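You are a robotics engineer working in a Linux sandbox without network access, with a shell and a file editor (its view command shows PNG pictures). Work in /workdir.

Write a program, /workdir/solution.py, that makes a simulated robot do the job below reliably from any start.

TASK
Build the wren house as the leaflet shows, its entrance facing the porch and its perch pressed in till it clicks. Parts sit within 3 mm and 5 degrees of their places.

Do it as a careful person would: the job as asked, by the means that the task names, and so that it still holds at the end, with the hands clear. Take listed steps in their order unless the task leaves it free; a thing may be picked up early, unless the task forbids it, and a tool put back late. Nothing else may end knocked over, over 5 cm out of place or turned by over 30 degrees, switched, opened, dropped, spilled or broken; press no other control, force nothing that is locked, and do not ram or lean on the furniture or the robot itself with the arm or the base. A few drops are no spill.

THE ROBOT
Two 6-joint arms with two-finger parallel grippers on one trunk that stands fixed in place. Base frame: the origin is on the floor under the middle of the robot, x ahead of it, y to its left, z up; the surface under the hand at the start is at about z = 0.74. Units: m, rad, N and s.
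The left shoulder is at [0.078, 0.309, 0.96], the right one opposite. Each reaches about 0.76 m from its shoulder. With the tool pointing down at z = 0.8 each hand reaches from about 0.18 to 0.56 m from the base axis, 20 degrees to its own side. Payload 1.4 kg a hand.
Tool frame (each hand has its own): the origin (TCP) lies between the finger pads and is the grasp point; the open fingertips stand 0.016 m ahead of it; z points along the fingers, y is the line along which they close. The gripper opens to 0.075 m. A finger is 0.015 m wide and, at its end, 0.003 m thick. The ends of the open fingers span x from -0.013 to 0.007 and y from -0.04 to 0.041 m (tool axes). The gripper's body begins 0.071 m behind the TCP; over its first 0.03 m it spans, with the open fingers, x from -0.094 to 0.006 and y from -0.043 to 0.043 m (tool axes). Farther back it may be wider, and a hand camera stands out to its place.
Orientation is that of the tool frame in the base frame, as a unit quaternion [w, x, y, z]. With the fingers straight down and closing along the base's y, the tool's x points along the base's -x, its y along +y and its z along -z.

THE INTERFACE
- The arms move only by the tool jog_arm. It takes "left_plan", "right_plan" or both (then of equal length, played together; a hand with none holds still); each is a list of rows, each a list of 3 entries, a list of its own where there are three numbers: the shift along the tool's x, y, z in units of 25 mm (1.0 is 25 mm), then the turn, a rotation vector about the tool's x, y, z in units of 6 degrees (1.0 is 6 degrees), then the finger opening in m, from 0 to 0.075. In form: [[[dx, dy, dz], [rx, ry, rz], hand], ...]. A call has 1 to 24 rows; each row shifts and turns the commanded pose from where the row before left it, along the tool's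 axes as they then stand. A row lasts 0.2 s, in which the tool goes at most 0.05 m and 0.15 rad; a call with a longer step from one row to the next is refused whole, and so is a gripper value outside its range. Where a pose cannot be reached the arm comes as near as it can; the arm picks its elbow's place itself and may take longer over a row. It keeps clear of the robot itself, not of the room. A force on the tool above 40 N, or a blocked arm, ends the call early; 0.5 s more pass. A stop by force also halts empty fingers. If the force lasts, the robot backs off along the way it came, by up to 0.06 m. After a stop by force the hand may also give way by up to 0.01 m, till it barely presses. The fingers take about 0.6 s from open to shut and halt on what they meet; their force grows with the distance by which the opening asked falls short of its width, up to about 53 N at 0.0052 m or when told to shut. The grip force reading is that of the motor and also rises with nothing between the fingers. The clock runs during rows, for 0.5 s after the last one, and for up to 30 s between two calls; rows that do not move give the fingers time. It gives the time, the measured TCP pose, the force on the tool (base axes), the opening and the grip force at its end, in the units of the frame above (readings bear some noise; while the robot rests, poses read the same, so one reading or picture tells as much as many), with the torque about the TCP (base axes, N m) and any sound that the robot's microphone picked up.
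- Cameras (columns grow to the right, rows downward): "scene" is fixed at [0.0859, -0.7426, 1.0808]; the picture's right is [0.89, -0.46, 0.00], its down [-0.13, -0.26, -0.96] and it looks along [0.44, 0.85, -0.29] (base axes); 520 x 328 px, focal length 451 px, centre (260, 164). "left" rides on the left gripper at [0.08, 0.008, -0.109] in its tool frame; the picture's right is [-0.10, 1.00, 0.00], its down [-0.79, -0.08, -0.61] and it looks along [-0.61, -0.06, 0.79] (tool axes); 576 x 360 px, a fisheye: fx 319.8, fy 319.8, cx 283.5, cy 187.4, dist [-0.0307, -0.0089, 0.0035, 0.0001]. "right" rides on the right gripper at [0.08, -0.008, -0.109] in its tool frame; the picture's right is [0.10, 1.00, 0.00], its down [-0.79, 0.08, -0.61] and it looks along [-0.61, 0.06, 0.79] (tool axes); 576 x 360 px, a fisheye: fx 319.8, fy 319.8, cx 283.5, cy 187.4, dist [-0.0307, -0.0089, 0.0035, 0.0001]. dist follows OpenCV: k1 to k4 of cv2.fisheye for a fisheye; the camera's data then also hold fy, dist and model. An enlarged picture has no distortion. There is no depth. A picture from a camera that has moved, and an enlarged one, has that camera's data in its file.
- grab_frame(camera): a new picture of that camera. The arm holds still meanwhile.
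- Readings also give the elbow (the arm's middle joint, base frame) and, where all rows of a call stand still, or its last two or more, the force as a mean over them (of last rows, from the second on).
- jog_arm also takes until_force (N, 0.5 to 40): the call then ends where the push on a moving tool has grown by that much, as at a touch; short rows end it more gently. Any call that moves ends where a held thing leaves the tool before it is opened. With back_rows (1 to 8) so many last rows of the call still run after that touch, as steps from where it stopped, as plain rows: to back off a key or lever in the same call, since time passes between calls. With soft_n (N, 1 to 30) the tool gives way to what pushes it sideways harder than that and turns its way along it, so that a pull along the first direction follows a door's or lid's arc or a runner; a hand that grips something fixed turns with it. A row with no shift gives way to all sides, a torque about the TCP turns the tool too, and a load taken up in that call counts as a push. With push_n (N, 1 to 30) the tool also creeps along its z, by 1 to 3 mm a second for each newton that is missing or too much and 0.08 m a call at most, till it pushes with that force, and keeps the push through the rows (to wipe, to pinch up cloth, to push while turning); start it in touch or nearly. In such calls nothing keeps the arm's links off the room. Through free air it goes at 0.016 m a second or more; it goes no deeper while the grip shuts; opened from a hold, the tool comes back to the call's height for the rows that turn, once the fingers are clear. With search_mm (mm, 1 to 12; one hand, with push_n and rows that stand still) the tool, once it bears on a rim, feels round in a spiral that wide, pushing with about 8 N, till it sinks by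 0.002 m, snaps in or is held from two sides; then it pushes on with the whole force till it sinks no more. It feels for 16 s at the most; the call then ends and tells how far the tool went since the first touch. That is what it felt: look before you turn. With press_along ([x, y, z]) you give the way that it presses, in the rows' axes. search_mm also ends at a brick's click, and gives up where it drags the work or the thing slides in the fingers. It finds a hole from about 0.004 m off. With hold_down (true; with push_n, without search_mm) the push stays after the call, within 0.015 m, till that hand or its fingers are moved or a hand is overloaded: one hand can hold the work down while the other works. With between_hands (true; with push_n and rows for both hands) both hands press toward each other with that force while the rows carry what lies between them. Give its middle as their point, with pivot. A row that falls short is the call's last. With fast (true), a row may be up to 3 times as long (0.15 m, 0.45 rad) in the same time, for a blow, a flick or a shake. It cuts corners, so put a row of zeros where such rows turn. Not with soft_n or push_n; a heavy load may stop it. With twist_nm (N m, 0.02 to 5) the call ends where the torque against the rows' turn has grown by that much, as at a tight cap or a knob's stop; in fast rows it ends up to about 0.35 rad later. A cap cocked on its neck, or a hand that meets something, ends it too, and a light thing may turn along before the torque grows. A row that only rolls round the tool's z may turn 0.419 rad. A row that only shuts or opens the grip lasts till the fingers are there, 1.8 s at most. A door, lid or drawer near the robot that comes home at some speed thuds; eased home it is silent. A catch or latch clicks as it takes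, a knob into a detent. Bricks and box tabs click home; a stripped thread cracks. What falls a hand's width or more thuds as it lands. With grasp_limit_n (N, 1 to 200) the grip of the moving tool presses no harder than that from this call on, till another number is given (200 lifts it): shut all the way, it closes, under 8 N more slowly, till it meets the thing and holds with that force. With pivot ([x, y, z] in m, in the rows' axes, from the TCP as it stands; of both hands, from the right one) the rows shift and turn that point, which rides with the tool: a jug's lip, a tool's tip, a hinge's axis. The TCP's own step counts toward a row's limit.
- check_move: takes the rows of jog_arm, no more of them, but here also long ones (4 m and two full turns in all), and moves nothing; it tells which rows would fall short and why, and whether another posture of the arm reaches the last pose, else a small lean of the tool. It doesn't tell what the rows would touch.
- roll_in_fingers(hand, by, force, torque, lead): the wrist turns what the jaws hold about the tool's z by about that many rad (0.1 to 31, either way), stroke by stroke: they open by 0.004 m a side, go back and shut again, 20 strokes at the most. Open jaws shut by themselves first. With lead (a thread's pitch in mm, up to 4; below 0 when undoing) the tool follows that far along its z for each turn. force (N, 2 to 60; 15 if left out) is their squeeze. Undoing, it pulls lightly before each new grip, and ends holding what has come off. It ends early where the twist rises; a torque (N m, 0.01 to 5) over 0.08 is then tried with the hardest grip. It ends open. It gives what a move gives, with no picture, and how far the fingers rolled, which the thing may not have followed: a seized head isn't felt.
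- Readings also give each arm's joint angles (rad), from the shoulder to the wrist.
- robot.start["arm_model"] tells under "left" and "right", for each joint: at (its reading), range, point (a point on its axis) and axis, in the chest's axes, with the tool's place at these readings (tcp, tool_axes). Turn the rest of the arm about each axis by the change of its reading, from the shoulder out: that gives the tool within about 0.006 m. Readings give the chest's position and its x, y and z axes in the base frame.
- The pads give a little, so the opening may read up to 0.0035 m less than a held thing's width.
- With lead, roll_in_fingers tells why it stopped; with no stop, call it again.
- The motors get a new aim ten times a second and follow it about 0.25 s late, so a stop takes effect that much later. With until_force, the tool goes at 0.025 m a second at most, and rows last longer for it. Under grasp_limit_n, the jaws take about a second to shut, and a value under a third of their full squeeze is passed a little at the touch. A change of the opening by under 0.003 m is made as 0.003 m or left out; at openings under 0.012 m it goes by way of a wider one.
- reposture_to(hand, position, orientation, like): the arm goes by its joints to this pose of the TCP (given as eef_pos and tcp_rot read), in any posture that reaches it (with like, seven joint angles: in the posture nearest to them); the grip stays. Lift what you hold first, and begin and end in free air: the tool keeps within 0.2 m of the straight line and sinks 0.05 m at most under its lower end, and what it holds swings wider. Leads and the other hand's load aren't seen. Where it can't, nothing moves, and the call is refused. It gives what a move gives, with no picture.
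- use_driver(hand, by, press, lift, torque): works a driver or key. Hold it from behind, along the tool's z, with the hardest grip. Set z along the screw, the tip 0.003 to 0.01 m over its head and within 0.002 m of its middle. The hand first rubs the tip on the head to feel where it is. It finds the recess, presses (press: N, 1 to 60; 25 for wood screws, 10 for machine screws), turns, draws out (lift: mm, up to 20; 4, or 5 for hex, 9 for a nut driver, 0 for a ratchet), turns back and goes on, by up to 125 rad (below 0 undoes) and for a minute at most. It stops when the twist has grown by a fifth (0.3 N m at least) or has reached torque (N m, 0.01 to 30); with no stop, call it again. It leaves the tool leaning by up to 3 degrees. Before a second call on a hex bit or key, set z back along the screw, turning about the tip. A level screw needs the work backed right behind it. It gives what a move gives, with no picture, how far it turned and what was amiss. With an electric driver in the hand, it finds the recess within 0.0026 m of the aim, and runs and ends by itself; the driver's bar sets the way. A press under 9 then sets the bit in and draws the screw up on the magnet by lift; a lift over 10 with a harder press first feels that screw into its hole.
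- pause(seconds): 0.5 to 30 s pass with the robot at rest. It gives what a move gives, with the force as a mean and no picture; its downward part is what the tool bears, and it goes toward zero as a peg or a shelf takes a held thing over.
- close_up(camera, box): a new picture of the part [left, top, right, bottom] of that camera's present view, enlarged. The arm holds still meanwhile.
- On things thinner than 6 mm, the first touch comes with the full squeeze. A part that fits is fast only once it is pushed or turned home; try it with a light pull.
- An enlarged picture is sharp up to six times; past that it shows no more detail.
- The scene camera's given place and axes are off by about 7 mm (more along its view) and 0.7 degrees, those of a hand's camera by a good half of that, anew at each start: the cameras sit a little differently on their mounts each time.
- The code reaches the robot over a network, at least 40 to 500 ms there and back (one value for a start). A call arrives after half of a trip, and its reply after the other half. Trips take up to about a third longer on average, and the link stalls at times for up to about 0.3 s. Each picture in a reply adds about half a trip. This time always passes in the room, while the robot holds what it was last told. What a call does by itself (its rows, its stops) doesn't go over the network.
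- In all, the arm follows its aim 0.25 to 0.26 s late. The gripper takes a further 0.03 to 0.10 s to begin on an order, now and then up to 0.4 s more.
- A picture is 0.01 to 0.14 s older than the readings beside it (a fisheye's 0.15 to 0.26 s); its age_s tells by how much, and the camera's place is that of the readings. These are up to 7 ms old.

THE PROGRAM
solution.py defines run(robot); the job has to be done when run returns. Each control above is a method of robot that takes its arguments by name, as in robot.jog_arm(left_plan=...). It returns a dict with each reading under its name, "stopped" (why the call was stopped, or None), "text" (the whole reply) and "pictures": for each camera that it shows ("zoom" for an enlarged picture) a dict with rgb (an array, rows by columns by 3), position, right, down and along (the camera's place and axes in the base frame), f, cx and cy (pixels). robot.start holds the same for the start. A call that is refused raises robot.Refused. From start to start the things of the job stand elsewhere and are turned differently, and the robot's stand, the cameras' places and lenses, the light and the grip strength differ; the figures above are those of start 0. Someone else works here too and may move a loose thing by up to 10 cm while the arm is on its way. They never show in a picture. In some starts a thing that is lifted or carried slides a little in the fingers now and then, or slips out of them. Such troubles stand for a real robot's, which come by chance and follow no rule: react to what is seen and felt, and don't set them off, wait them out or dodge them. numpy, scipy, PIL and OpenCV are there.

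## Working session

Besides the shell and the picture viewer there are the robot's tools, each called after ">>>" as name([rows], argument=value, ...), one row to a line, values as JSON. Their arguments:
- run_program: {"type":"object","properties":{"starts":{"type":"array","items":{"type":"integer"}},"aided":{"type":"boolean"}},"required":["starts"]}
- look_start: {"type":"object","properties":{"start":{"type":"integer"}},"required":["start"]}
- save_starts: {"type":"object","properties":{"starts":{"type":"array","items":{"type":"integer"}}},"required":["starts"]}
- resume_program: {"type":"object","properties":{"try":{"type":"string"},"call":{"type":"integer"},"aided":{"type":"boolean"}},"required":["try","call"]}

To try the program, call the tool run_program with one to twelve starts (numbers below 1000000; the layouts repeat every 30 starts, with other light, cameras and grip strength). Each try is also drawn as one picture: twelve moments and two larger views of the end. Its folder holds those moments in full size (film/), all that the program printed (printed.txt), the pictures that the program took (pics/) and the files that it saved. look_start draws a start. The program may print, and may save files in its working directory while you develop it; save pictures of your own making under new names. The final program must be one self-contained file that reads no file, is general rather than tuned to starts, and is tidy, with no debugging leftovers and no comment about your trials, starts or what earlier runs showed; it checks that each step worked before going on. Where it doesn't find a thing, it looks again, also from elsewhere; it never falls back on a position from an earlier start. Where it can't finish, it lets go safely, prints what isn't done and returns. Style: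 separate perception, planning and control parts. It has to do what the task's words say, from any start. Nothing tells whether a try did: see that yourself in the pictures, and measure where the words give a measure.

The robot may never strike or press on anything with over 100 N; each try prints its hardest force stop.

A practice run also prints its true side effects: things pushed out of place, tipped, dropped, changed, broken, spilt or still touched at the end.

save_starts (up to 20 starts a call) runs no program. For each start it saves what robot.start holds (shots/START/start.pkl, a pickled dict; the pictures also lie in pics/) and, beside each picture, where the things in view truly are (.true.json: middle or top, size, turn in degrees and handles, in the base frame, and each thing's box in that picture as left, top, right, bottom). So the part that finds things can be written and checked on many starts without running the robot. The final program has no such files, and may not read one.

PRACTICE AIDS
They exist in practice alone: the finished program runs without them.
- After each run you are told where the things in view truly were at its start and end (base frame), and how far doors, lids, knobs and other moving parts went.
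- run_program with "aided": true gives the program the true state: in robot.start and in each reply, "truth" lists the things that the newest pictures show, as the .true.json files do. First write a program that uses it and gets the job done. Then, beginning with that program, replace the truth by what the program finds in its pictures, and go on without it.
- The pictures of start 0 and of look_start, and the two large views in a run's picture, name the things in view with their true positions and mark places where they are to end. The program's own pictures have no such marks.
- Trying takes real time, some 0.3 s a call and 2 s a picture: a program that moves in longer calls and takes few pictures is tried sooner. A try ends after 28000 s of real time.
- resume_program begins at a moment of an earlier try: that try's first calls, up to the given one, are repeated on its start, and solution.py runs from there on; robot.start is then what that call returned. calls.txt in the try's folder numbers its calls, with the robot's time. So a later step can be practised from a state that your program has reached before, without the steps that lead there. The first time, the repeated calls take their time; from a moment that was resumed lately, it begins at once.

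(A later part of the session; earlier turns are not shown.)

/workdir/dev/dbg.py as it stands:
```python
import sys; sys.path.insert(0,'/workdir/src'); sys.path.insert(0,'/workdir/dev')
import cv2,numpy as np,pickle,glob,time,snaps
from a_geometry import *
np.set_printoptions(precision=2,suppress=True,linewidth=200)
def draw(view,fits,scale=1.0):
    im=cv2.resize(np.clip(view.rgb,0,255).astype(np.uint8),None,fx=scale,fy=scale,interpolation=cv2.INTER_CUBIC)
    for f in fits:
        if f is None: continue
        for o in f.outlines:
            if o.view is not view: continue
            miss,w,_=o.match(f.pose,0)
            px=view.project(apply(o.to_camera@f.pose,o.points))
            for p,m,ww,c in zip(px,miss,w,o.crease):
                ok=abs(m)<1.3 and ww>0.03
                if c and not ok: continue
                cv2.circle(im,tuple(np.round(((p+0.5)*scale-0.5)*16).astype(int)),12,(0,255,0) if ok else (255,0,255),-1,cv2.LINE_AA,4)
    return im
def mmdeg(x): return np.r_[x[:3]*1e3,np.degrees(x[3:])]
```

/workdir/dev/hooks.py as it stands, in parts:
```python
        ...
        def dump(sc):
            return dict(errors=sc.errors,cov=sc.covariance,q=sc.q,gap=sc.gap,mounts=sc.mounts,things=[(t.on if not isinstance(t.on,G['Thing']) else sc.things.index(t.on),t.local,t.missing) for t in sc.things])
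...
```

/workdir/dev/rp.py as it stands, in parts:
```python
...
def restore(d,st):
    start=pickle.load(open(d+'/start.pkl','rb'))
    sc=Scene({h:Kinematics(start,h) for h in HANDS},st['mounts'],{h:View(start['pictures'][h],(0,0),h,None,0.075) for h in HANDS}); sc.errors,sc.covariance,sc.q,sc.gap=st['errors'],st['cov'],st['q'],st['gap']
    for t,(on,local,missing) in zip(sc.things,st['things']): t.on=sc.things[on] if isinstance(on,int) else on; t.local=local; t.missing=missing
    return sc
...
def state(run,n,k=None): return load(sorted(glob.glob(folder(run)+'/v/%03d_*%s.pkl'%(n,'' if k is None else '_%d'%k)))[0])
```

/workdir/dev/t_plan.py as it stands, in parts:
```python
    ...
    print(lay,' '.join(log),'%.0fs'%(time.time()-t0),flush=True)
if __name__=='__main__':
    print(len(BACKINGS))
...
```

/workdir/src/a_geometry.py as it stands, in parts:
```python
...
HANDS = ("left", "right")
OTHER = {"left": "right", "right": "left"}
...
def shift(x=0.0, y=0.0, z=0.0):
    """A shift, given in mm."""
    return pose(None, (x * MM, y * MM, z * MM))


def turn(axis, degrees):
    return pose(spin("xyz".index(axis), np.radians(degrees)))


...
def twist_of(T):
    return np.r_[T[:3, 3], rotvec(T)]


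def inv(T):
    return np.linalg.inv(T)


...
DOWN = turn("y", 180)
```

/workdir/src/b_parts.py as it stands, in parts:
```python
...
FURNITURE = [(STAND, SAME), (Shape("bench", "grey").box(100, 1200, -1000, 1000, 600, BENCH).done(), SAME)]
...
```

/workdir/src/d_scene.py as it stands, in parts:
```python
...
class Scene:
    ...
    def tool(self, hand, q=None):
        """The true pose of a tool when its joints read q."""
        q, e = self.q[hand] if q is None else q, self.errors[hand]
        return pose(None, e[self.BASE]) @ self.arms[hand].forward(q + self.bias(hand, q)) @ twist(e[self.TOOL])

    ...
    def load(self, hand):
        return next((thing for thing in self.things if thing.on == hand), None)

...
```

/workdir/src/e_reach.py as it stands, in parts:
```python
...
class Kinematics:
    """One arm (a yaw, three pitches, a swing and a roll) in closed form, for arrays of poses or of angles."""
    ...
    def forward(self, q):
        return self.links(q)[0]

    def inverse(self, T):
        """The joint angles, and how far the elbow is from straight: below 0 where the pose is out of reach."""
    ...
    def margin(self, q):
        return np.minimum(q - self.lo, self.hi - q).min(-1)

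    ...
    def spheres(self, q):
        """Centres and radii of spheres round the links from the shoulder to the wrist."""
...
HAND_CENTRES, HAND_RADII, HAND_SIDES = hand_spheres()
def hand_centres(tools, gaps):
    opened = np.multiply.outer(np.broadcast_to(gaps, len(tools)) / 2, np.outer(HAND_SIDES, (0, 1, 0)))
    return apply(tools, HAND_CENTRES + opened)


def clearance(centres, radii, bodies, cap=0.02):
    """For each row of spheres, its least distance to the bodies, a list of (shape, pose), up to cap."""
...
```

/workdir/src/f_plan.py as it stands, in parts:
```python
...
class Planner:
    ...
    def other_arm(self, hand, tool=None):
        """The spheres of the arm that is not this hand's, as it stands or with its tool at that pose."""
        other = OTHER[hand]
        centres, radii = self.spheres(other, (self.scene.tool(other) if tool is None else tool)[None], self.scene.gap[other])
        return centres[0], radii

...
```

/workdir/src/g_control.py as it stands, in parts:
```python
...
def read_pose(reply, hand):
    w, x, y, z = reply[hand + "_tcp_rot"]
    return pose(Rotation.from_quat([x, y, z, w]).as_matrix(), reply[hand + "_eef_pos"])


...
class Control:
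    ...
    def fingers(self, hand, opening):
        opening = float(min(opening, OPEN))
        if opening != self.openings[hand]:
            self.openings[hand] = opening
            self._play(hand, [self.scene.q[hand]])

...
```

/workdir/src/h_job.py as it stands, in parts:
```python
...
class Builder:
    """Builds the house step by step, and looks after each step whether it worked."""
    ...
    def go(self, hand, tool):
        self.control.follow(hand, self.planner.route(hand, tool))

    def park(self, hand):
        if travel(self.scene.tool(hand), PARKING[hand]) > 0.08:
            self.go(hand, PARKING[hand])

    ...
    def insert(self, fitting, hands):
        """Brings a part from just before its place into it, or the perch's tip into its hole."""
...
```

```bash
cd /workdir/dev; python s.py 022 0 | grep -v '^ *$' | cut -c1-220
```

```text
022_start100  pla(0.7,0.2) wal(0.4,0.3) wal(0.5,0.2) ent(0.6,0.1) roo(1.3,0.2) roo(0.8,0.2) rid(1.1,0.5)
  351.0 #206 TAKE !! the perch lies otherwise than it seemed
   laydown <snap> perx2(1.0,0.2) | 470.1 #284 WITHDRAW
022_start101  pla(0.4,0.2) walx2(0.5,0.2) wal(0.4,0.2) ent(0.2,0.2) roo(0.6,0.4) roox2(0.9,0.1) rid(0.8,0.3)
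  314.4 #227 TAKE !! the perch lies otherwise than it seemed
   laydown <snap> per(0.6,0.3) | 406.1 #295 WITHDRAW
022_start102  pla(0.5,0.2) walx2(0.2,0.2) wal(0.4,0.3) ent(0.3,0.2) roo(0.9,0.2) roo(1.1,0.3) rid(0.4,0.3) laydown <snap> perx7(0.6,0.1) | 476.5 #383 WITHDRAW
022_start104  plax2(0.7,0.2) wal(0.1,0.1) wal(0.6,0.1) ent(0.4,0.2) roo(0.8,0.8) roo(2.0,0.2) rid(0.9,0.2) <snap>
  433.8 #273 CHECK !! the perch is not seen where it should be
  433.8 #276 FETCH !! no grip on the perch leads to its place
  433.8 #276 FETCH !! no grip on the perch leads to its place
  433.8 #276 FETCH !! no grip on the perch leads to its place
  433.8 #276 FETCH !! no grip on the perch leads to its place
  433.8 #276 FETCH !! no grip on the perch leads to its place | 440.9 #278 WITHDRAW
022_start105  pla(0.8,0.2) wal(0.3,0.4) wal(0.4,0.3) ent(0.4,0.1)
  213.4 #145 WITHDRAW !! the roof panel slipped out of the fingers
   roo(0.9,0.5) roo(1.7,0.1)
  308.0 #219 DELIVER !! the ridge beam slipped out of the fingers
   rid(0.4,0.2)
  335.6 #245 TAKE !! the fingers missed the perch
  356.1 #264 TAKE !! the fingers missed the perch
  369.3 #281 TAKE !! the fingers missed the perch
  382.5 #298 TAKE !! the fingers missed the perch | 396.6 #316 WITHDRAW
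022_start106  plax2(0.9,0.1) wal(0.6,0.5) wal(0.4,0.2) entx2(0.7,0.1)
  223.1 #160 WITHDRAW !! the roof panel slipped out of the fingers
   roo(1.0,0.4) roo(1.2,1.1) rid(0.4,0.3) <snap> perx4(0.9,0.5) | 426.7 #343 WITHDRAW
022_start122  pla(0.6,0.1) wal(0.1,0.3) wal(0.6,0.2) ent(0.3,0.1) roo(0.7,0.4) roox2(0.9,0.1) rid(1.3,0.2)
  415.6 #225 INSERT !! a straight move is out of reach
   laydown
  415.6 #229 LAY_DOWN !! the perch can be laid down nowhere
   laydown
  415.6 #230 LAY_DOWN !! the perch can be laid down nowhere
   laydown
  415.6 #231 LAY_DOWN !! the perch can be laid down nowhere
   laydown
  415.6 #232 LAY_DOWN !! the perch can be laid down nowhere
   laydown
  415.6 #233 LAY_DOWN !! the perch can be laid down nowhere | 427.8 #236 WITHDRAW
022_start123  pla(0.5,0.3) wal(0.2,0.6) walx2(0.4,0.2) ent(0.7,0.2) roo(1.0,0.3)
  269.3 #189 TAKE !! the roof panel is not where it was
   roo(1.1,0.2) rid(0.6,0.3) laydown <snap> per(0.9,0.4) | 448.9 #311 WITHDRAW
022_start96  pla(0.7,0.1) wal(0.2,0.3) walx3(0.7,0.2) ent(0.3,0.3) roo(0.9,0.1) roo(1.3,0.2) rid(0.3,0.1) laydown <snap> perx4(1.0,0.4) | 520.3 #338 WITHDRAW
022_start97  pla(0.2,0.1) wal(0.2,0.1) wal(0.4,0.2) ent(0.5,0.1) roo(0.5,0.4) roo(1.4,0.1) rid(0.9,0.3) laydown <snap> perx3(0.5,0.2) | 428.8 #298 WITHDRAW
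022_start98  pla(0.8,0.1) wal(0.6,0.2) walx2(0.4,0.2) ent(0.3,0.1) roo(1.1,0.0) roox2(1.4,0.3) rid(1.0,0.1)
  295.6 #234 FIND !! the perch is not to be found
   laydown <snap> per(0.4,0.1) | 430.8 #329 WITHDRAW
022_start99  pla(0.6,0.1) wal(0.4,0.1) wal(0.2,0.2) ent(0.4,0.1) roo(0.9,0.4) roo(2.0,0.2) rid(0.5,0.2) <snap> per(1.1,0.0) | 379.5 #270 WITHDRAW
```

```bash
cd /workdir/runs; sed -n '/213.4 #145/,/213.9/p' 022_start105/log.txt | head -16| cut -c1-200; echo ...; sed -n '/308.0 #219/,/356.1/p' 022_start105/log.txt | cut -c1-200 | grep -v 'sight rack' | head -90
```

```text
 213.4 #145 WITHDRAW right 
       r p[ 462.3 -309.4  793.9] lag[ 0.1 -0.5  1.6 -0.  -0.2 -0.1] F[-0.4  0.5 -0.6] gap 0.0  stopped in row 3 (right hand): the held thing left the tool; the comma 
!! the roof panel slipped out of the fingers
 214.7 #146 FIND roof panel
         v050r sight tray ok 0.79/116 [-0.1  0.2  0.2  0.   0.  -0. ] s0
         v050r search roof panel ok 0.98/249 [ -0.4  -0.7 -17.8   0.2   0.2   0.4] s-1
 214.7 #147 FETCH roof panel
 214.7 #147 TAKE roof panel grip[ -4.    0.   26.3   0.  180.    0. ]
       r p[ 462.3 -308.2  807.1] lag[ 0.8  0.9  0.4 -0.   0.3 -0.1] F[ 0.4  0.5 -0.2] gap 0.0   
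       r p[ 462.8 -308.3  807.8] lag[-0.1  0.5 -0.8 -0.  -0.  -0. ] F[ 0.3 -0.1 -0.6] gap 33.9   
         v051r sight roof panel ok 0.95/237 [ 0.3  0.1  0.3  0.  -0.1 -0. ] s2
       r p[ 460.2 -309.7  781.2] lag[-0.6 -1.2 -0.6  0.  -0.  -0.1] F[ 0.  -0.2  1.5] gap 33.9   
         v052r sight roof panel ok 0.95/230 [-0.5 -0.3 -0.4 -0.1  0.   0.1] s3
       r p[ 462.3 -309.6  775.2] lag[-0.7  1.   0.3 -0.1  0.1  0.1] F[-1.2 -0.5  2. ] gap 33.9   
       r p[ 462.3 -309.2  775.6] lag[-0.3  1.  -0.   0.  -0.1  0.1] F[-0.2 -1.7  0.9] gap 33.9   
       r p[ 461.7 -309.1  775. ] lag[ 0.1 -0.6  0.5  0.   0.  -0.1] F[ 1.  -0.7  1. ] gap 12.9   
...
 308.0 #219 DELIVER ridge beam
       l p[ 301.2 -118.3  843.9] lag[ -48.4 -223.2  132.5   12.4   -0.4   27.1] F[ 0.2 -1.8 -1. ] gap 0.0  stopped in row 4 (left hand): the held thing left the tool; the comman 
!! the ridge beam slipped out of the fingers
 309.5 #220 FIND ridge beam
         v071l sight tray ok 0.90/196 [ 2.  -0.7  1.9 -0.2 -0.3 -0.1] s6
         v071l search ridge beam ok 1.00/144 [-27.3 -12.1 -67.5   0.3  -0.1  -5.5] s-1
 309.5 #221 FETCH ridge beam
 309.5 #221 TAKE ridge beam grip[  0.    4.6  26.  113.4 113.4 -25.1]
       l p[ 278.8 -138.7  807.7] lag[-1.2  0.3  0.7  0.1 -0.2  0. ] F[ 1.3 -1.5 -0.3] gap 0.0   
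       l p[ 279.9 -140.5  808.7] lag[-2.1  0.8 -0.1 -0.1 -0.1  0.2] F[-0.3  0.3  0.1] gap 64.1   
         v072l sight ridge beam ok 1.00/151 [ 0.2  0.2  0.8 -0.   0.  -0. ] s3
       l p[ 279.2 -135.4  780.9] lag[ 1.1  1.2 -0.6 -0.2  0.4 -0.3] F[ 0.3 -0.3  0.5] gap 64.1   
         v073l sight ridge beam ok 0.91/183 [0.3 0.3 0.  0.  0.  0.1] s1
       l p[ 279.  -138.5  775.5] lag[-1.9  0.3  0.9  0.1 -0.3  0. ] F[-0.6  1.1  0.1] gap 64.1   
       l p[ 278.2 -135.8  773.6] lag[ 1.4 -0.   1.4 -0.   0.1  0. ] F[ 1.  -2.2 -0.5] gap 64.1   
       l p[ 277.9 -137.   775.5] lag[-0.5 -0.5  0.2  0.3 -0.1  0.1] F[-0.1  0.4 -1.2] gap 64.1   
       l p[ 277.3 -136.6  775.9] lag[ 0.4 -0.5 -0.5  0.2  0.2 -0. ] F[ 0.  -0.3 -0.1] gap 45.1   
 318.6 #230 WITHDRAW left 
       l p[ 277.2 -137.3  798.9] lag[ 0.  -0.3  1.3  0.1  0.2  0. ] F[ 0.3  0.2 -1.7] gap 45.1   
 319.9 #231 DELIVER ridge beam
       l p[388.4 113.7 941.8] lag[-0.2  2.1 -1.1 -0.3  0.1  0.1] F[ 1.2 -0.7  0.4] gap 45.1   
         v074l sight floor ok 0.70/183 [ 0.7  1.1 -0.   0.1 -0.   0.2] s7
         v074l sight ridge beam ok 0.82/152 [-0.4 -1.1  1.1 -0.   0.2 -0.1] s1
 324.1 #233 WATCH ridge beam
       r p[ 364.6  -61.8 1068.7] lag[ 1.7  1.1  0.6 -0.3  0.2  0.3] F[-1.2 -0.6 -1.3] gap 75.0   
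         v075r sight floor ok 0.90/603 [-0.4 -1.3  0.4 -0.1 -0.  -0.2] s8
         v075r sight ridge beam ok 0.98/162 [ 0.3  1.3  0.1  0.1 -0.1 -0.1] s3
         v076l sight floor ok 0.67/174 [ 0.2  0.1  0.  -0.  -0.   0. ] s3
         v076l sight ridge beam ok 0.84/152 [-0.  -0.6  0.1  0.1 -0.   0.1] s4
       l p[385.8 112.3 925.3] lag[ 0.8 -1.   2.2  0.6  0.  -0.2] F[-0.9  0.2 -0.7] gap 45.1   
 329.8 #237 INSERT  
         v077r sight floor ok 0.91/482 [-0.1 -0.1 -0.1 -0.  -0.  -0. ] s4
         v077r sight ridge beam ok 0.98/157 [ 0.3  0.7  0.7 -0.2 -0.  -0. ] s2
         v078l sight floor ok 0.66/180 [ 0.4  0.4 -0.2  0.  -0.   0.1] s5
         v078l sight ridge beam ok 0.82/149 [ 0.  -0.5 -0.2  0.2 -0.   0.1] s6
       l p[386.9 112.3 922.5] lag[-0.   0.   1.7  0.   0.3  0.2] F[ 0.7 -0.1 -0.2] gap 45.1   
       l p[387.6 111.4 907.9] lag[-2.6 -0.1 -1.   0.  -0.4  0.2] F[-0.8  0.8  8.2] gap 45.1 U  
   => depth 13.7 of 14 offsets [-0.1 -2.   0.3  0.2 -2.  -0.4]
 333.1 #241 RELEASE ridge beam
       l p[385.9 111.7 905.5] lag[ 2.3 -0.9  1.6  0.2  0.2 -0. ] F[ 0.1 -0.3  2.4] gap 59.1   
 334.0 #242 WITHDRAW left
       l p[386.1 112.6 941.7] lag[ 0.3  0.6 -0.5  0.1 -0.1 -0.2] F[-0.2  0.  -0.5] gap 59.1   
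 335.6 #243 CHECK ridge beam  
         v079r sight floor ok 0.80/404 [-0.  -0.  -0.2  0.  -0.  -0.1] s4
         v079r sight ridge beam ok 0.99/176 [ 0.6  0.1 -1.1  0.1 -0.3 -0.1] s0
         v080l sight floor ok 0.61/210 [ 0.7 -0.3  0.4 -0.1 -0.   0.1] s7
         v080l sight ridge beam ok 1.00/161 [-1.  -0.1  0.4 -0.1  0.  -0.1] s4
   => placed ridge beam [-0.4 -0.1 -0.4 -0.  -0.2 -0.1]
 335.6 #245 FETCH perch
 335.6 #245 TAKE perch grip[-20.8   0.   12.7   0.  160.    0. ]
       l p[ 245.5  409.6 1006.3] lag[-0.4 -0.8 -1.3 -0.1  0.1 -0. ] F[1.4 1.1 0.4] gap 59.1   
       r p[ 365.4  -59.6 1068.7] lag[-0.9  0.1  0.4 -0.1 -0.2 -0.1] F[-0.4 -0.5 -0.3] gap 26.0   
       r p[ 281.1 -294.8  790.1] lag[ 0.   0.9 -2.5 -0.  -0.3 -0.1] F[1.4 0.  0.5] gap 26.0   
         v081r sight perch ok 0.98/123 [ 2.2  0.9  1.   0.1 -0.2  0.1] s2
       r p[ 283.1 -295.7  782.7] lag[-4.3  1.1 -9.   0.1 -0.3  0.3] F[-0.2  0.5  1. ] gap 26.0   right hand out of reach, approached as far as the arm can: row 3 (row 3: the arm would meet the robot's
         v082r sight perch ok 0.98/121 [-0.3  0.1 -0.   0.   0.   0. ] s1
       r p[ 283.  -295.8  782.6] lag[ -6.2   0.9 -13.6   0.1  -0.3   0.3] F[0.6 0.5 1.1] gap 26.0   right hand out of reach, approached as far as the arm can: row 1 (row 1: the arm would meet the robo
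       r p[ 283.  -295.8  782.6] lag[ -6.2   0.9 -13.5   0.1  -0.2   0.3] F[-0.5  0.6  1. ] gap 26.0   right hand out of reach, approached as far as the arm can: row 1 (row 1: the arm would meet the r
       r p[ 283.  -295.8  782.6] lag[ -6.2   0.9 -13.5   0.1  -0.2   0.3] F[-0.5  0.9  1. ] gap 26.0   right hand out of reach, approached as far as the arm can: row 1 (row 1: the arm would meet the r
       r p[ 283.  -295.8  782.6] lag[ -6.2   0.9 -13.5   0.1  -0.2   0.3] F[-0.4  0.6  0.7] gap 26.0   right hand out of reach, approached as far as the arm can: row 1 (row 1: the arm would meet the r
       r p[ 283.  -295.8  782.6] lag[ -6.2   0.9 -13.5   0.1  -0.2   0.3] F[-0.7  0.4  1.4] gap 26.0   right hand out of reach, approached as far as the arm can: row 1 (row 1: the arm would meet the r
       r p[ 283.  -295.8  782.6] lag[ -6.2   0.9 -13.5   0.1  -0.2   0.3] F[ 0.3 -0.1  0.4] gap 26.0   right hand out of reach, approached as far as the arm can: row 1 (row 1: the arm would meet the r
       r p[ 283.  -295.8  782.6] lag[ -6.2   0.9 -13.5   0.1  -0.2   0.3] F[-1.1  0.   1. ] gap 26.0   right hand out of reach, approached as far as the arm can: row 1 (row 1: the arm would meet the r
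       r p[ 283.  -295.8  782.6] lag[ -6.2   0.9 -13.5   0.1  -0.2   0.3] F[-0.4 -0.1  0.3] gap 26.0   right hand out of reach, approached as far as the arm can: row 1 (row 1: the arm would meet the r
       r p[ 283.  -295.8  782.6] lag[ -6.2   0.9 -13.5   0.1  -0.2   0.3] F[0.3 0.8 0.8] gap 26.0   right hand out of reach, approached as far as the arm can: row 1 (row 1: the arm would meet the robo
       r p[ 283.  -295.8  782.6] lag[ -6.2   0.9 -13.5   0.1  -0.2   0.3] F[-0.1  0.6  0.1] gap 26.0   right hand out of reach, approached as far as the arm can: row 1 (row 1: the arm would meet the r
       r p[ 282.9 -295.8  782.3] lag[ 0.2 -0.   0.2 -0.3  0.3  0.2] F[-0.7  0.3  0.2] gap 0.0   
       r p[ 282.8 -295.9  782.3] lag[ 0.1 -0.2  0.   0.   0.  -0. ] F[-0.2  0.2  0.1] gap 26.0   
       r p[ 282.7 -296.5  788.1] lag[-1.3  0.3  0.1 -0.1 -0.4 -0.1] F[ 0.7  0.  -1.2] gap 26.0   
!! the fingers missed the perch
 356.1 #264 FETCH perch
```

```bash
cd /workdir/runs; grep -h "out of reach" 02[12]*/log.txt | sed 's/.*gap [0-9.]* //' | sed 's/row [0-9]*/row N/g' | sort | uniq -c | sort -rn | cut -c1-330 | head; grep -h "left the tool" 022*/log.txt | cut -c1-300; sed -n 1,100p ../src/e_reach.py
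```

```text
     21   right hand out of reach, approached as far as the arm can: row N (row N: the arm would meet the robot's body; short by 0.008 m and 0.0 rad)
     10   right hand out of reach, approached as far as the arm can: row N (row N: the arm would meet the robot's body; short by 0.009 m and 0.0 rad)
      8   right hand out of reach, approached as far as the arm can: row N (row N: the arm would meet the robot's body; short by 0.007 m and 0.0 rad)
      2   right hand out of reach, approached as far as the arm can: row N (row N: the arm would meet the robot's body; short by 0.009 m and 0.017 rad)
      2   right hand out of reach, approached as far as the arm can: row N (row N: the arm would meet the robot's body; short by 0.004 m and 0.0 rad)
      1 !! a straight move is out of reach
      1   right hand out of reach, approached as far as the arm can: row N (row N: the arm would meet the robot's body; short by 0.003 m and 0.0 rad)
      1   left hand out of reach, approached as far as the arm can: row N (row N: the arm would meet the robot's body; short by 0.007 m and 0.0 rad)
      1   left hand out of reach, approached as far as the arm can: row N (row N: the arm would meet the other arm; short by 0.023 m and 0.035 rad)
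       r p[ 462.3 -309.4  793.9] lag[ 0.1 -0.5  1.6 -0.  -0.2 -0.1] F[-0.4  0.5 -0.6] gap 0.0  stopped in row 3 (right hand): the held thing left the tool; the comma 
       l p[ 301.2 -118.3  843.9] lag[ -48.4 -223.2  132.5   12.4   -0.4   27.1] F[ 0.2 -1.8 -1. ] gap 0.0  stopped in row 4 (left hand): the held thing left the tool; the comman 
       r p[ 514.7 -285.3  790.1] lag[-4.3  3.9  5.4 -0.7 -1.3  0.2] F[-0.4 -0.1  0.1] gap 0.0  stopped in row 3 (right hand): the held thing left the tool; the comma 
from b_parts import *

# ======================================================================================================================
# Planning: what an arm can reach and what it would touch
# ======================================================================================================================


class Kinematics:
    """One arm (a yaw, three pitches, a swing and a roll) in closed form, for arrays of poses or of angles."""

    JOINTS = [0, 1, 3, 4, 5, 6]
    SQUARE = np.array([0, 0, np.pi / 2, np.pi / 2, np.pi / 2, 0])
    WORKING = np.array([0, 0.7, 1.3, 1.0, np.pi / 2, 0])
    SOFTNESS = np.radians([0.3, 0.33, 0.38, 5.6, 5.6, 5.6])  # per N m

    def __init__(self, start, hand):
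        model = start["arm_model"][hand]
        at, points, axes = (np.array(model[key])[self.JOINTS] for key in ("at", "point", "axis"))
        self.lo, self.hi = np.array(model["range"])[self.JOINTS].T
        T = pose(None, start["chest position"])
        for i, change in enumerate(self.SQUARE - at):
            R = rot(unit(axes[i]) * change)
            T, points[i], axes[i] = T @ pose(R, points[i] - R @ points[i]), apply(T, points[i]), T[:3, :3] @ axes[i]
        self.sign = np.sign([axes[0, 2], 1, 1, 1, -axes[4, 0], -axes[5, 2]])
        self.base = np.array([points[0, 0], points[0, 1], points[1, 2]])
        self.offset = points[1, 0] - points[0, 0]
        self.upper = points[2, 2] - points[1, 2]
        self.fore = (points[3] - points[2]) * [1, 0, 1]
        self.drop = points[3, 2] - points[4, 2]
        self.tcp = DOWN[:3, :3] @ (apply(T, model["tcp"]) - [points[5, 0], points[5, 1], points[4, 2]]) * [1, 0, 1]

    def links(self, q):
        """The tool's pose; the places of the shoulder, the elbow and the two wrist joints; the links' axes."""
        a = (np.asarray(q) - self.SQUARE) * self.sign
        yaw = spin(2, a[..., 0])
        axes = [yaw @ spin(1, a[..., 1:k].sum(-1)) for k in (2, 3, 4)]
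        points = [self.base + self.offset * yaw[..., 0]]
        for R, link in zip(axes, ([0, 0, self.upper], self.fore, [0, 0, -self.drop])):
            points.append(points[-1] + R @ np.asarray(link, float))
        T = np.zeros(a.shape[:-1] + (4, 4))
        T[..., :3, :3] = axes[2] @ spin(0, -a[..., 4]) @ spin(2, -a[..., 5]) @ DOWN[:3, :3]
        T[..., :3, 3], T[..., 3, 3] = points[-1] + T[..., :3, :3] @ self.tcp, 1
        return T, points, axes

    def forward(self, q):
        return self.links(q)[0]

    def inverse(self, T):
        """The joint angles, and how far the elbow is from straight: below 0 where the pose is out of reach."""
        wrist = T[..., :3, 3] - T[..., :3, :3] @ self.tcp - self.base
        yaw = np.arctan2(wrist[..., 1], wrist[..., 0])
        R = spin(2, -yaw) @ T[..., :3, :3] @ DOWN[:3, :3]
        pitch = np.arctan2(R[..., 0, 2], R[..., 2, 2])
        swing = np.arcsin(np.clip(R[..., 1, 2], -1, 1))
        roll = -np.arctan2(R[..., 1, 0], R[..., 1, 1])
        r = np.hypot(wrist[..., 0], wrist[..., 1]) - self.offset + self.drop * np.sin(pitch)
        z = wrist[..., 2] + self.drop * np.cos(pitch)
        fore = np.linalg.norm(self.fore)
        bend = (r * r + z * z - self.upper ** 2 - fore ** 2) / (2 * self.upper * fore)
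        elbow = np.arccos(np.clip(bend, -1, 1))
        shoulder = np.arctan2(r, z) - np.arctan2(fore * np.sin(elbow), self.upper + fore * np.cos(elbow))
        elbow = elbow - np.arctan2(self.fore[0], self.fore[2])
        q = np.stack([yaw, shoulder, elbow, pitch - shoulder - elbow, swing, roll], -1) * self.sign + self.SQUARE
        return q, 2 * (1 - bend)

    def margin(self, q):
        return np.minimum(q - self.lo, self.hi - q).min(-1)

    def sag(self, q):
        """The torques (N m) of the arm's own weight on its joints, roughly."""
        T, points, axes = self.links(q)
        weights = [(9.8, 1, (points[0] + points[1]) / 2), (10.8, 2, (points[1] + 2 * points[2]) / 3),
                   (3.9, 3, points[3]), (6.9, 4, T[..., :3, 3] + T[..., :3, :3] @ [-0.04, 0, -0.1])]
        hinges = [axes[0][..., 1]] * 3 + [-axes[2][..., 0]]
        torques = np.zeros(np.shape(q))
        for joint, (hinge, point) in enumerate(zip(hinges, points), 1):
            for weight, last, centre in weights:
                if joint <= last:
                    lever = centre - point
                    torques[..., joint] += weight * (lever[..., 0] * hinge[..., 1] - lever[..., 1] * hinge[..., 0])
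        return torques * self.sign

    def give(self, q, point, force):
        """The offsets of the joints' commands with which a point, given in the tool's frame, pushes with that force."""
        places = apply(self.forward(q + 1e-6 * np.eye(7, 6)), [point])[:, 0]
        return self.SOFTNESS * ((places[:6] - places[6]) @ force) / 1e-6

    def spheres(self, q):
        """Centres and radii of spheres round the links from the shoulder to the wrist."""
        _, (shoulder, elbow, knuckle, wrist), (_, fore, drop) = self.links(q)
        centres = [shoulder + (elbow - shoulder) * s for s in (0, 0.25, 0.5, 0.75, 1)]
        centres += [knuckle - fore[..., 0] * s for s in (0.24, 0.18, 0.12, 0.06, 0)]
        centres += [wrist + drop[..., 0] * s for s in (0, 0.065)]
        return np.stack(centres, -2), np.array([50] * 6 + [42] * 4 + [40, 48]) * MM


def hand_spheres():
    """Spheres round the hand: centres with the fingers shut, radii with room to spare, and their finger's side."""
    rows = []
    for side in (-1, 1):
```

```bash
cd /workdir; cat > solution.py <<'E'
import sys,pickle
sys.path.insert(0,'/workdir/src')
from h_job import *
def run(robot):
    b=Builder(robot); sc=b.scene; c=b.control; pl=b.planner; rng=np.random.default_rng(int(robot.start['left_eef_pos'][0]*1e4))
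    for h in HANDS: sc.errors[h][:]=0
    out=[]
    def rows(h,Ts):
        T0=read_pose(c.reply,h); r=[]
        for T in Ts:
            x=twist_of(inv(T0)@T); r.append([(x[:3]/0.025).tolist(),(x[3:]/np.radians(6)).tolist(),c.openings[h]]); T0=T
        return r
    def ask(h,T,via,kind):
        try: t=robot.check_move(**{h+'_plan':rows(h,[via,T])})['text']
        except robot.Refused as e: t='REF '+str(e)
        out.append((kind,h,T,read_pose(c.reply,OTHER[h]),dict(sc.gap),t))
    b.park('left'); b.park('right')
    for h in HANDS: c.fingers(h,0.026)
    n=0
    while n<220:
        h=HANDS[n%2]; s=1 if h=='left' else -1
        T=shift(rng.uniform(170,330),s*rng.uniform(-50,450),rng.uniform(765,960))@turn('z',rng.uniform(-180,180))@DOWN@turn('y',rng.uniform(-50,55))
        if sc.margin(h,T)<4: continue
        ce,ra=pl.spheres(h,T[None],0.026); d=clearance(ce,ra,FURNITURE[:1],0.06)[0]
        via=shift(60,0,40)@T
        if not -0.005<d<0.035 or sc.margin(h,via)<3: continue
        ask(h,T,via,'body'); n+=1
    for h in HANDS:
        o=OTHER[h]; s=1 if h=='left' else -1
        for k in range(2):
            while True:
                To=shift(rng.uniform(320,450),rng.uniform(-30,30)-s*20,rng.uniform(900,960))@turn('z',s*rng.uniform(-40,100))@DOWN@turn('y',rng.uniform(-30,40))
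                if sc.margin(o,To)>6: break
            b.go(o,To); n=0
            while n<50:
                T=shift(rng.uniform(250,550),s*rng.uniform(-50,300),rng.uniform(800,1100))@turn('z',rng.uniform(-180,180))@DOWN@turn('y',rng.uniform(-50,55))
                if sc.margin(h,T)<4: continue
                ce,ra=pl.spheres(h,T[None],0.026); p,r=pl.other_arm(h); d=(cdist(ce[0],p)-ra[:,None]-r).min()
                via=shift(0,s*80,0)@T
                if not -0.005<d<0.045 or sc.margin(h,via)<3: continue
                ask(h,T,via,'arm'); n+=1
            b.park(o)
    pickle.dump((robot.start,out),open('guard.pkl','wb'))
E
```

```text
(no output)
```

>>> run_program(starts=[105,96])

```text
start 105: the program ran to its end; ended at 61 s after 431 calls; force stops 0; side effects: none; picture: runs/023_start105/film.png
truly, at the start (base frame, m): wren house floor middle [0.469, 0.113, 0.749], turned 74.0 degrees; plain gable middle [0.498, 0.351, 0.828], turned -92.0 degrees; entrance gable middle [0.428, 0.353, 0.828], turned -92.0 degrees; wren house wall middle [0.353, 0.356, 0.803], turned -92.0 degrees; roof panel middle [0.419, -0.149, 0.759], turned -8.0 degrees; wren house wall middle [0.283, 0.358, 0.803], turned -92.0 degrees; roof panel middle [0.461, -0.315, 0.759], turned 89.0 degrees; ridge beam middle [0.268, -0.15, 0.758], turned -169.0 degrees; perch middle [0.288, -0.301, 0.755], turned 52.0 degrees; slotted wall board middle [0.388, 0.354, 0.752], turned -92.0 degrees; roof parts board middle [0.376, -0.249, 0.751], turned -84.0 degrees
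truly, at the end (base frame, m): wren house floor middle [0.469, 0.113, 0.749], turned 74.0 degrees; plain gable middle [0.498, 0.351, 0.828], turned -92.0 degrees; entrance gable middle [0.428, 0.353, 0.828], turned -92.0 degrees; wren house wall middle [0.353, 0.356, 0.803], turned -92.0 degrees; roof panel middle [0.419, -0.149, 0.759], turned -8.0 degrees; wren house wall middle [0.283, 0.358, 0.803], turned -92.0 degrees; roof panel middle [0.461, -0.315, 0.759], turned 89.0 degrees; ridge beam middle [0.268, -0.15, 0.758], turned -169.0 degrees; perch middle [0.288, -0.301, 0.755], turned 52.0 degrees; slotted wall board middle [0.388, 0.354, 0.752], turned -92.0 degrees; roof parts board middle [0.376, -0.249, 0.751], turned -84.0 degrees

start 96: the program ran to its end; ended at 181 s after 432 calls; force stops 0; side effects: none; picture: runs/023_start96/film.png
truly, at the start (base frame, m): wren house floor middle [0.525, 0.112, 0.749], turned 14.0 degrees; plain gable middle [0.601, 0.359, 0.828], turned -83.0 degrees; entrance gable middle [0.532, 0.351, 0.828], turned -83.0 degrees; wren house wall middle [0.457, 0.342, 0.803], turned -83.0 degrees; roof panel middle [0.559, -0.081, 0.759], turned 77.0 degrees; wren house wall middle [0.388, 0.334, 0.803], turned -83.0 degrees; roof panel middle [0.519, -0.242, 0.759], turned -93.0 degrees; ridge beam middle [0.39, -0.085, 0.758], turned -141.0 degrees; perch middle [0.5, -0.172, 0.755], turned 100.0 degrees; roof parts board middle [0.467, -0.178, 0.751], turned -93.0 degrees; slotted wall board middle [0.492, 0.346, 0.752], turned -83.0 degrees
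truly, at the end (base frame, m): wren house floor middle [0.525, 0.112, 0.749], turned 14.0 degrees; plain gable middle [0.601, 0.359, 0.828], turned -83.0 degrees; entrance gable middle [0.532, 0.351, 0.828], turned -83.0 degrees; wren house wall middle [0.457, 0.342, 0.803], turned -83.0 degrees; roof panel middle [0.559, -0.081, 0.759], turned 77.0 degrees; wren house wall middle [0.388, 0.334, 0.803], turned -83.0 degrees; roof panel middle [0.519, -0.242, 0.759], turned -93.0 degrees; ridge beam middle [0.39, -0.085, 0.758], turned -141.0 degrees; perch middle [0.5, -0.172, 0.755], turned 100.0 degrees; slotted wall board middle [0.492, 0.346, 0.752], turned -83.0 degrees; roof parts board middle [0.467, -0.178, 0.751], turned -93.0 degrees
```

```bash
cd /workdir/dev; cat > t_guard.py <<'E'
import sys,pickle,re,glob
sys.path.insert(0,'/workdir/src')
from h_job import *
np.set_printoptions(precision=0,suppress=True,linewidth=200)
from collections import Counter
D=[]
for f in glob.glob('/workdir/runs/023*/guard.pkl'):
    st,out=pickle.load(open(f,'rb')); arms={h:Kinematics(st,h) for h in HANDS}
    for kind,h,T,To,gap,t in out: D.append((kind,h,T,To,t,arms))
if __name__=='__main__':
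    print(Counter(re.sub(r'[-\d.]+','N',d[4])[:200] for d in D).most_common(7))
def sph(arm,T):
    l,r=arm.spheres(arm.inverse(T[None])[0]); return np.concatenate([l[:,2:],hand_centres(T[None],0.026)],1)[0],np.r_[r[2:],HAND_RADII]
if __name__=='__main__':
  for kind in('body','arm'):
    R=[]
    for k,h,T,To,t,arms in D:
        if k!=kind: continue
        c,r=sph(arms[h],T)
        if k=='body': ds=clearance(c[:,None],0,FURNITURE[:1],0.2)-r
        else: p,q=sph(arms[OTHER[h]],To); ds=(cdist(c,p)-r[:,None]-q).min(1)
        R.append((ds.min()*1e3,'meet' in t,ds.argmin()))
    R=np.array(R)
    for lo in range(-5,45,5):
        m=(R[:,0]>=lo)&(R[:,0]<lo+5); print(kind,lo,m.sum(),R[m,1].sum(),Counter(R[m&(R[:,1]>0),2].astype(int).tolist()).most_common(6))
  print(len(HAND_RADII)+10)
E
python t_guard.py
```

```text
[('every row is in reach', 776), ("right hand would fall short: row N (row N: the arm would meet the robot's body; short by N m and N rad; no clear posture reaches the last pose from here; it does with the tool turned by [N, N, N] rad ", 12), ("left hand would fall short: row N (row N: the arm would meet the robot's body; short by N m and N rad; no clear posture reaches the last pose from here; it does with the tool turned by [N, N, N] rad a", 10), ('right hand would fall short: row N, N (row N: the arm would meet the other arm; short by N m and N rad; another posture of the arm reaches the last pose)', 8), ('right hand would fall short: row N (row N: the arm would meet the other arm; short by N m and N rad; no clear posture reaches the last pose from here; it does with the tool turned by [N, N, N] rad abo', 6), ("right hand would fall short: row N, N (row N: the arm would meet the robot's body; short by N m and N rad; no clear posture reaches the last pose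 from here; it does with the tool turned by [N, N, N] r", 4), ('right hand would fall short: row N, N (row N: joint N at its end (N is at the shoulder); short by N m and N rad; another posture of the arm reaches the last pose)', 4)]
body -5 45 10.0 [(170, 4), (8, 3), (68, 1), (91, 1), (153, 1)]
body 0 55 6.0 [(170, 2), (85, 1), (13, 1), (19, 1), (12, 1)]
body 5 52 4.0 [(10, 1), (111, 1), (170, 1), (70, 1)]
body 10 53 6.0 [(12, 1), (47, 1), (129, 1), (68, 1), (21, 1), (70, 1)]
body 15 52 0.0 []
body 20 66 0.0 []
body 25 55 0.0 []
body 30 62 1.0 [(91, 1)]
body 35 0 0.0 []
body 40 0 0.0 []
arm -5 36 5.0 [(9, 2), (121, 1), (156, 1), (7, 1)]
arm 0 43 6.0 [(143, 1), (131, 1), (9, 1), (7, 1), (169, 1), (170, 1)]
arm 5 50 3.0 [(170, 2), (9, 1)]
arm 10 51 1.0 [(9, 1)]
arm 15 34 4.0 [(6, 1), (160, 1), (170, 1), (163, 1)]
arm 20 41 1.0 [(9, 1)]
arm 25 43 0.0 []
arm 30 24 0.0 []
arm 35 39 2.0 [(154, 1), (170, 1)]
arm 40 33 2.0 [(9, 1), (170, 1)]
171
```

```bash
cd /workdir/dev; cat > t_x.py <<'E'
from t_guard import *
for k,h,T,To,t,arms in D:
    if 'meet' not in t: continue
    c,r=sph(arms[h],T)
    if k=='body': ds=clearance(c[:,None],0,FURNITURE[:1],0.2)-r
    else: p,q=sph(arms[OTHER[h]],To); M=(cdist(c,p)-r[:,None]-q); ds=M.min(1)
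    i=ds.argmin()
    if ds[i]<0.002: continue
    print(k,h[0],'d%.0f'%(ds[i]*1e3),i,c[i]*1e3,HAND_CENTRES[i-10]*1e3 if i>=10 else '', M[i].argmin() if k=='arm' else '',re.findall(r'short: (row [\d, ]+)',t),re.findall(r'short by ([\d.]+) m',t))
E
python t_x.py
```

```text
body r d10 12 [ 171. -328.  904.] [ 6. -0. 16.]  ['row 2 '] ['0.006']
body r d11 47 [ 174. -329.  906.] [  6. -12. -24.]  ['row 1, 2 '] ['0.019']
body l d11 129 [173. 400. 906.] [  6.  17. -36.]  ['row 2 '] ['0.027']
body r d10 68 [ 173. -271.  906.] [  6.  -2. -48.]  ['row 2 '] ['0.06']
body l d35 91 [196. 356. 923.] [ 6.  3. 12.]  ['row 2 '] ['0.006']
body l d8 10 [165. 302. 901.] [-5. -0. 16.]  ['row 2 '] ['0.061']
body r d7 111 [ 169. -155.  898.] [  6.   7. -12.]  ['row 2 '] ['0.051']
body r d8 170 [ 115. -261.  925.] [  82.    0. -112.]  ['row 2 '] ['0.042']
body l d10 21 [171. 308. 903.] [-14.  -4.   6.]  ['row 2 '] ['0.027']
arm l d43 9 [ 238.   86. 1025.]  170 ['row 1, 2 '] ['0.101']
arm l d38 154 [ 271.   60. 1004.] [-86. -38. -83.] 170 ['row 1, 2 '] ['0.088']
arm r d39 170 [235.  -9. 955.] [  82.    0. -112.] 170 ['row 1, 2 '] ['0.062']
arm r d19 6 [ 192.   61. 1035.]  170 ['row 1 '] ['0.101']
arm r d8 9 [219.  26. 960.]  170 ['row 1, 2 '] ['0.056']
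arm r d5 143 [ 301.   -2. 1172.] [-94.  24. -61.] 7 ['row 2 '] ['0.008']
arm r d6 170 [272. -29. 992.] [  82.    0. -112.] 170 ['row 1, 2 '] ['0.026']
arm r d16 160 [306.  49. 913.] [-30. -38. -83.] 97 ['row 1, 2 '] ['0.064']
arm r d2 131 [ 389.   23. 1180.] [-76.  22. -48.] 7 ['row 2 '] ['0.008']
body r d2 170 [ 187. -174.  831.] [  82.    0. -112.]  ['row 2 '] ['0.01']
body l d13 70 [162. 329. 909.] [-94.  -3. -61.]  ['row 2 '] ['0.017']
body r d3 13 [164.  14. 844.] [ 6. -2. 16.]  ['row 2 '] ['0.005']
body l d4 19 [165. 286. 898.] [ 6. -3. 12.]  ['row 2 '] ['0.005']
body r d3 12 [ 162. -300.  896.] [ 6. -0. 16.]  ['row 2 '] ['0.006']
body l d7 70 [ 77. 393. 903.] [-94.  -3. -61.]  ['row 2 '] ['0.072']
arm l d8 170 [ 420.  -22. 1094.] [  82.    0. -112.] 9 ['row 2 '] ['0.078']
arm r d16 170 [340. -31. 923.] [  82.    0. -112.] 170 ['row 1, 2 '] ['0.143']
arm r d14 9 [323.  61. 963.]  165 ['row 1, 2 '] ['0.082']
arm r d4 7 [ 217.  150. 1027.]  1 ['row 1, 2 '] ['0.188']
arm r d16 163 [313. -68. 933.] [ -2. -38. -83.] 170 ['row 1, 2 '] ['0.059']
arm r d43 170 [327.  64. 946.] [  82.    0. -112.] 165 ['row 1, 2 '] ['0.236']
arm r d25 9 [ 260.  -76. 1025.]  154 ['row 1, 2 '] ['0.003']
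```

```bash
cd /workdir/dev; cat rp.py; ls ../runs/022_start105/v | grep -E '^08[12]'; cat > t_x.py <<'E'
from rp import *
from t_guard import sph
d=state('022_start105',82); sc=restore('022_start105',d['state'])
h='right'
for nm,T in (('true',sc.tool(h)),('read',sc.arms[h].forward(sc.q[h]))):
    c,r=sph(sc.arms[h],T); ds=clearance(c[:,None],0,FURNITURE[:1],0.2)-r; i=ds.argmin(); print(nm,T[:3,3]*1e3,ds[i]*1e3,i,c[i]*1e3,r[i])
E
python t_x.py
```

```text
"""Replays saved views and scene states."""
from dbg import *
import json,os
from h_job import *
def folder(run): return glob.glob('/workdir/runs/'+run+'*')[0]
def picture(d,n):
    f=[f for f in sorted(glob.glob(d+'/pics/*.png'),key=lambda f:int(os.path.basename(f).split('_')[0])) if not os.path.basename(f).startswith('000')][n-1]
    p=json.load(open(f[:-4]+'.json')); p['rgb']=cv2.imread(f)[...,::-1].copy(); return p
def restore(d,st):
    start=pickle.load(open(d+'/start.pkl','rb'))
    sc=Scene({h:Kinematics(start,h) for h in HANDS},st['mounts'],{h:View(start['pictures'][h],(0,0),h,None,0.075) for h in HANDS}); sc.errors,sc.covariance,sc.q,sc.gap=st['errors'],st['cov'],st['q'],st['gap']
    for t,(on,local,missing) in zip(sc.things,st['things']): t.on=sc.things[on] if isinstance(on,int) else on; t.local=local; t.missing=missing
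    return sc
def load(f):
    d=os.path.dirname(os.path.dirname(f)); D=pickle.load(open(f,'rb')); sc=restore(d,D['state']); start=pickle.load(open(d+'/start.pkl','rb')); views=[]
    for v in D['views']:
        pic=picture(d,v['n']); cast=v.get('cast')
        if cast is None: cast=colour_cast([start['pictures'][v['hand']],pic])
        views.append(View(pic,cast,v['hand'],v['q'],v.get('gap',sc.gap[v['hand']])))
    return sc,views,sc.things[D['thing']],D
def state(run,n,k=None): return load(sorted(glob.glob(folder(run)+'/v/%03d_*%s.pkl'%(n,'' if k is None else '_%d'%k)))[0])
081.jpg
081_sight_11.pkl
082.jpg
082_sight_11.pklTraceback (most recent call last):
  File "/workdir/dev/t_x.py", line 3, in <module>
    d=state('022_start105',82); sc=restore('022_start105',d['state'])
                                                          ~^^^^^^^^^
TypeError: tuple indices must be integers or slices, not str
```

```bash
cd /workdir/dev; sed -i "s/^d=state.*/sc,views,th,D=state('022_start105',82)/" t_x.py; python t_x.py; grep -B3 "left hand out of reach" ../runs/02[12]*/log.txt | cut -c1-260 | sed 's/.*log.txt//' ; sed -n '/FETCH perch/,/laid down nowhere/p' ../runs/022_start122/log.txt | cut -c1-170 | head -70
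```

```text
true [ 282. -296.  783.] 7.484296102007231 170 [ 192. -223.  859.] 0.025
read [ 285. -299.  780.] 6.850630591326838 170 [ 192. -227.  853.] 0.025
-   => placed ridge beam [-0.4  0.7 -0.3 -0.1  0.2 -0.1]
- 382.4 #229 FETCH perch
- 382.4 #229 TAKE perch grip[-23.6   0.   11.4 170.7  -0.   57.1]
:       l p[ 150.9  105.8 1077.4] lag[  94.1 -304.1  -72.6    9.9  -30.5   41.3] F[ 0.   0.6 -1. ] gap 72.9   left hand out of reach, approached as far as the arm can: row 3 (row 3: the arm would meet the other arm; short by 0.023 m
--
-         v086l sight perch ok 0.73/97 [-1.3  5.4 -2.8  0.2  0.4  0.7] s8
-       l p[327.5 -88.7 765.5] lag[ 0.4 -2.2  0.5  0.4  0.2  0.7] F[0.3 0.2 0.5] gap 25.9   
-         v087l sight perch ok 0.78/104 [ 0.2  0.3 -0.6  0.1  0.2 -0.2] s2
:       l p[326.7 -89.1 765.1] lag[ 2.4 -2.  -4.   0.4  0.4  0.6] F[-1.   0.9  1.3] gap 25.9   left hand out of reach, approached as far as the arm can: row 1 (row 1: the arm would meet the robot's body; short by 0.007 m and 0.0 rad
 378.2 #205 FETCH perch
 378.2 #205 TAKE perch grip[ -25.7   -2.5    9.4 -149.4    9.6  -72.9]
       l p[ 245.6  410.4 1009.4] lag[-0.2  0.  -4.  -0.2 -0.3 -0.1] F[0.7 0.  0.8] gap 58.9   
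       r p[ 334.2  -88.7 1063.8] lag[-0.4  0.1  0.6 -0.1 -0.1 -0. ] F[-0.  -0.1  0.1] gap 25.8   
       r p[ 249.3 -268.1  811.1] lag[-0.9 -0.2 -0.3  0.5 -0.1 -0.2] F[0.4 0.6 0.2] gap 25.8   
         v075r sight perch ok 0.89/93 [-0.1 -0.  -0.1  0.5  0.  -0. ] s0
       r p[ 238.7 -304.1  791.1] lag[-0.7  0.   0.4 -0.2 -0.3 -0.1] F[-0.6  1.1  0. ] gap 25.8   
         v076r sight perch ok 0.98/102 [-0.1  0.1  0.  -0.2  0.  -0. ] s0
       r p[ 237.  -309.4  787.5] lag[ 0.9  0.3  0.8 -0.1 -0.1  0.3] F[ 0.   1.6 -0.3] gap 25.8   
       r p[ 236.9 -309.5  788. ] lag[0.7 0.3 0.3 0.2 0.1 0.1] F[ 0.1 -0.1 -1.3] gap 25.8   
       r p[ 237.5 -309.9  788.3] lag[-0.1 -0.6 -0.4 -0.2  0.2 -0.3] F[ 0.1 -0.  -0.3] gap 10.6   
 396.5 #214 WITHDRAW right 
       r p[ 237.8 -309.4  861.4] lag[-1.1 -0.2 -0.5  0.1  0.2 -0.3] F[ 0.5 -0.6  0.1] gap 10.6   
 398.8 #215 DELIVER perch
       r p[408.  -19.  801.6] lag[-2.1 -0.9  0.2 -0.2  0.1 -0.2] F[-1.8 -0.2  0.7] gap 10.6   
         v077r sight floor ok 0.93/261 [ 1.9  0.1  0.7 -0.3 -0.6  0. ] s9
         v078r sight floor ok 0.99/134 [-0.2  0.1  0.1  0.   0.  -0.1] s1
         v078r sight perch ok 0.88/59 [-2.2  0.3 -1.3 -0.   1.   0.2] s2
 404.3 #218 WATCH perch
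       l p[ 245.   410.8 1009.8] lag[ 0.3  0.2 -0.1  0.1  0.   0.2] F[ 1.1 -0.1  0.6] gap 74.9   
       l p[477.3  -0.7 930.2] lag[-1.2  0.4  2.3 -0.2  0.2 -0. ] F[-2.7  0.9 -1.3] gap 74.9   
         v079l sight floor ok 0.74/414 [ 1.1 -0.1 -0.1 -0.1  0.1  0.4] s13
         v080l sight floor ok 0.78/224 [ 0.   0.1 -0.   0.  -0.  -0. ] s1
         v080l sight perch ok 0.88/58 [-0.4 -0.   0.4  0.   0.  -0. ] s0
         v081r sight floor ok 0.94/274 [ 0.1 -0.2 -0.1 -0.1 -0.1 -0. ] s3
         v082r sight floor ok 0.99/134 [-0.2  0.1  0.1  0.   0.  -0.1] s1
         v082r sight perch ok 0.86/61 [ 0.1 -0.   0.1 -0.  -0.4 -0.2] s0
       r p[400.7  -6.1 803.9] lag[-0.3 -0.2  0.2  0.4  0.1  0.3] F[ 1.3 -0.3 -1.5] gap 10.6   
 415.6 #225 INSERT  
         v083l sight floor ok 0.77/380 [ 0.1 -0.1 -0.  -0.   0.   0.2] s5
         v084l sight floor ok 0.83/210 [-0.1  0.1  0.1  0.  -0.   0. ] s1
         v084l sight perch FAIL 0.86/37  
         v085r sight floor ok 0.93/269 [ 0.9  0.2  0.  -0.1 -0.2 -0.1] s6
         v086r sight floor ok 0.97/122 [-0.3 -0.1 -0.  -0.  -0.   0.1] s1
         v086r sight perch ok 0.95/74 [-2.4  2.  -5.9 -0.  24.7  6.3] s61
!! a straight move is out of reach
 415.6 #229 DELIVER perch
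 415.6 #229 LAY_DOWN perch
         v087r sight perch ok 0.96/78 [ 0.   0.1 -0.2 -0.   0.5  0.2] s0
!! the perch can be laid down nowhere
```

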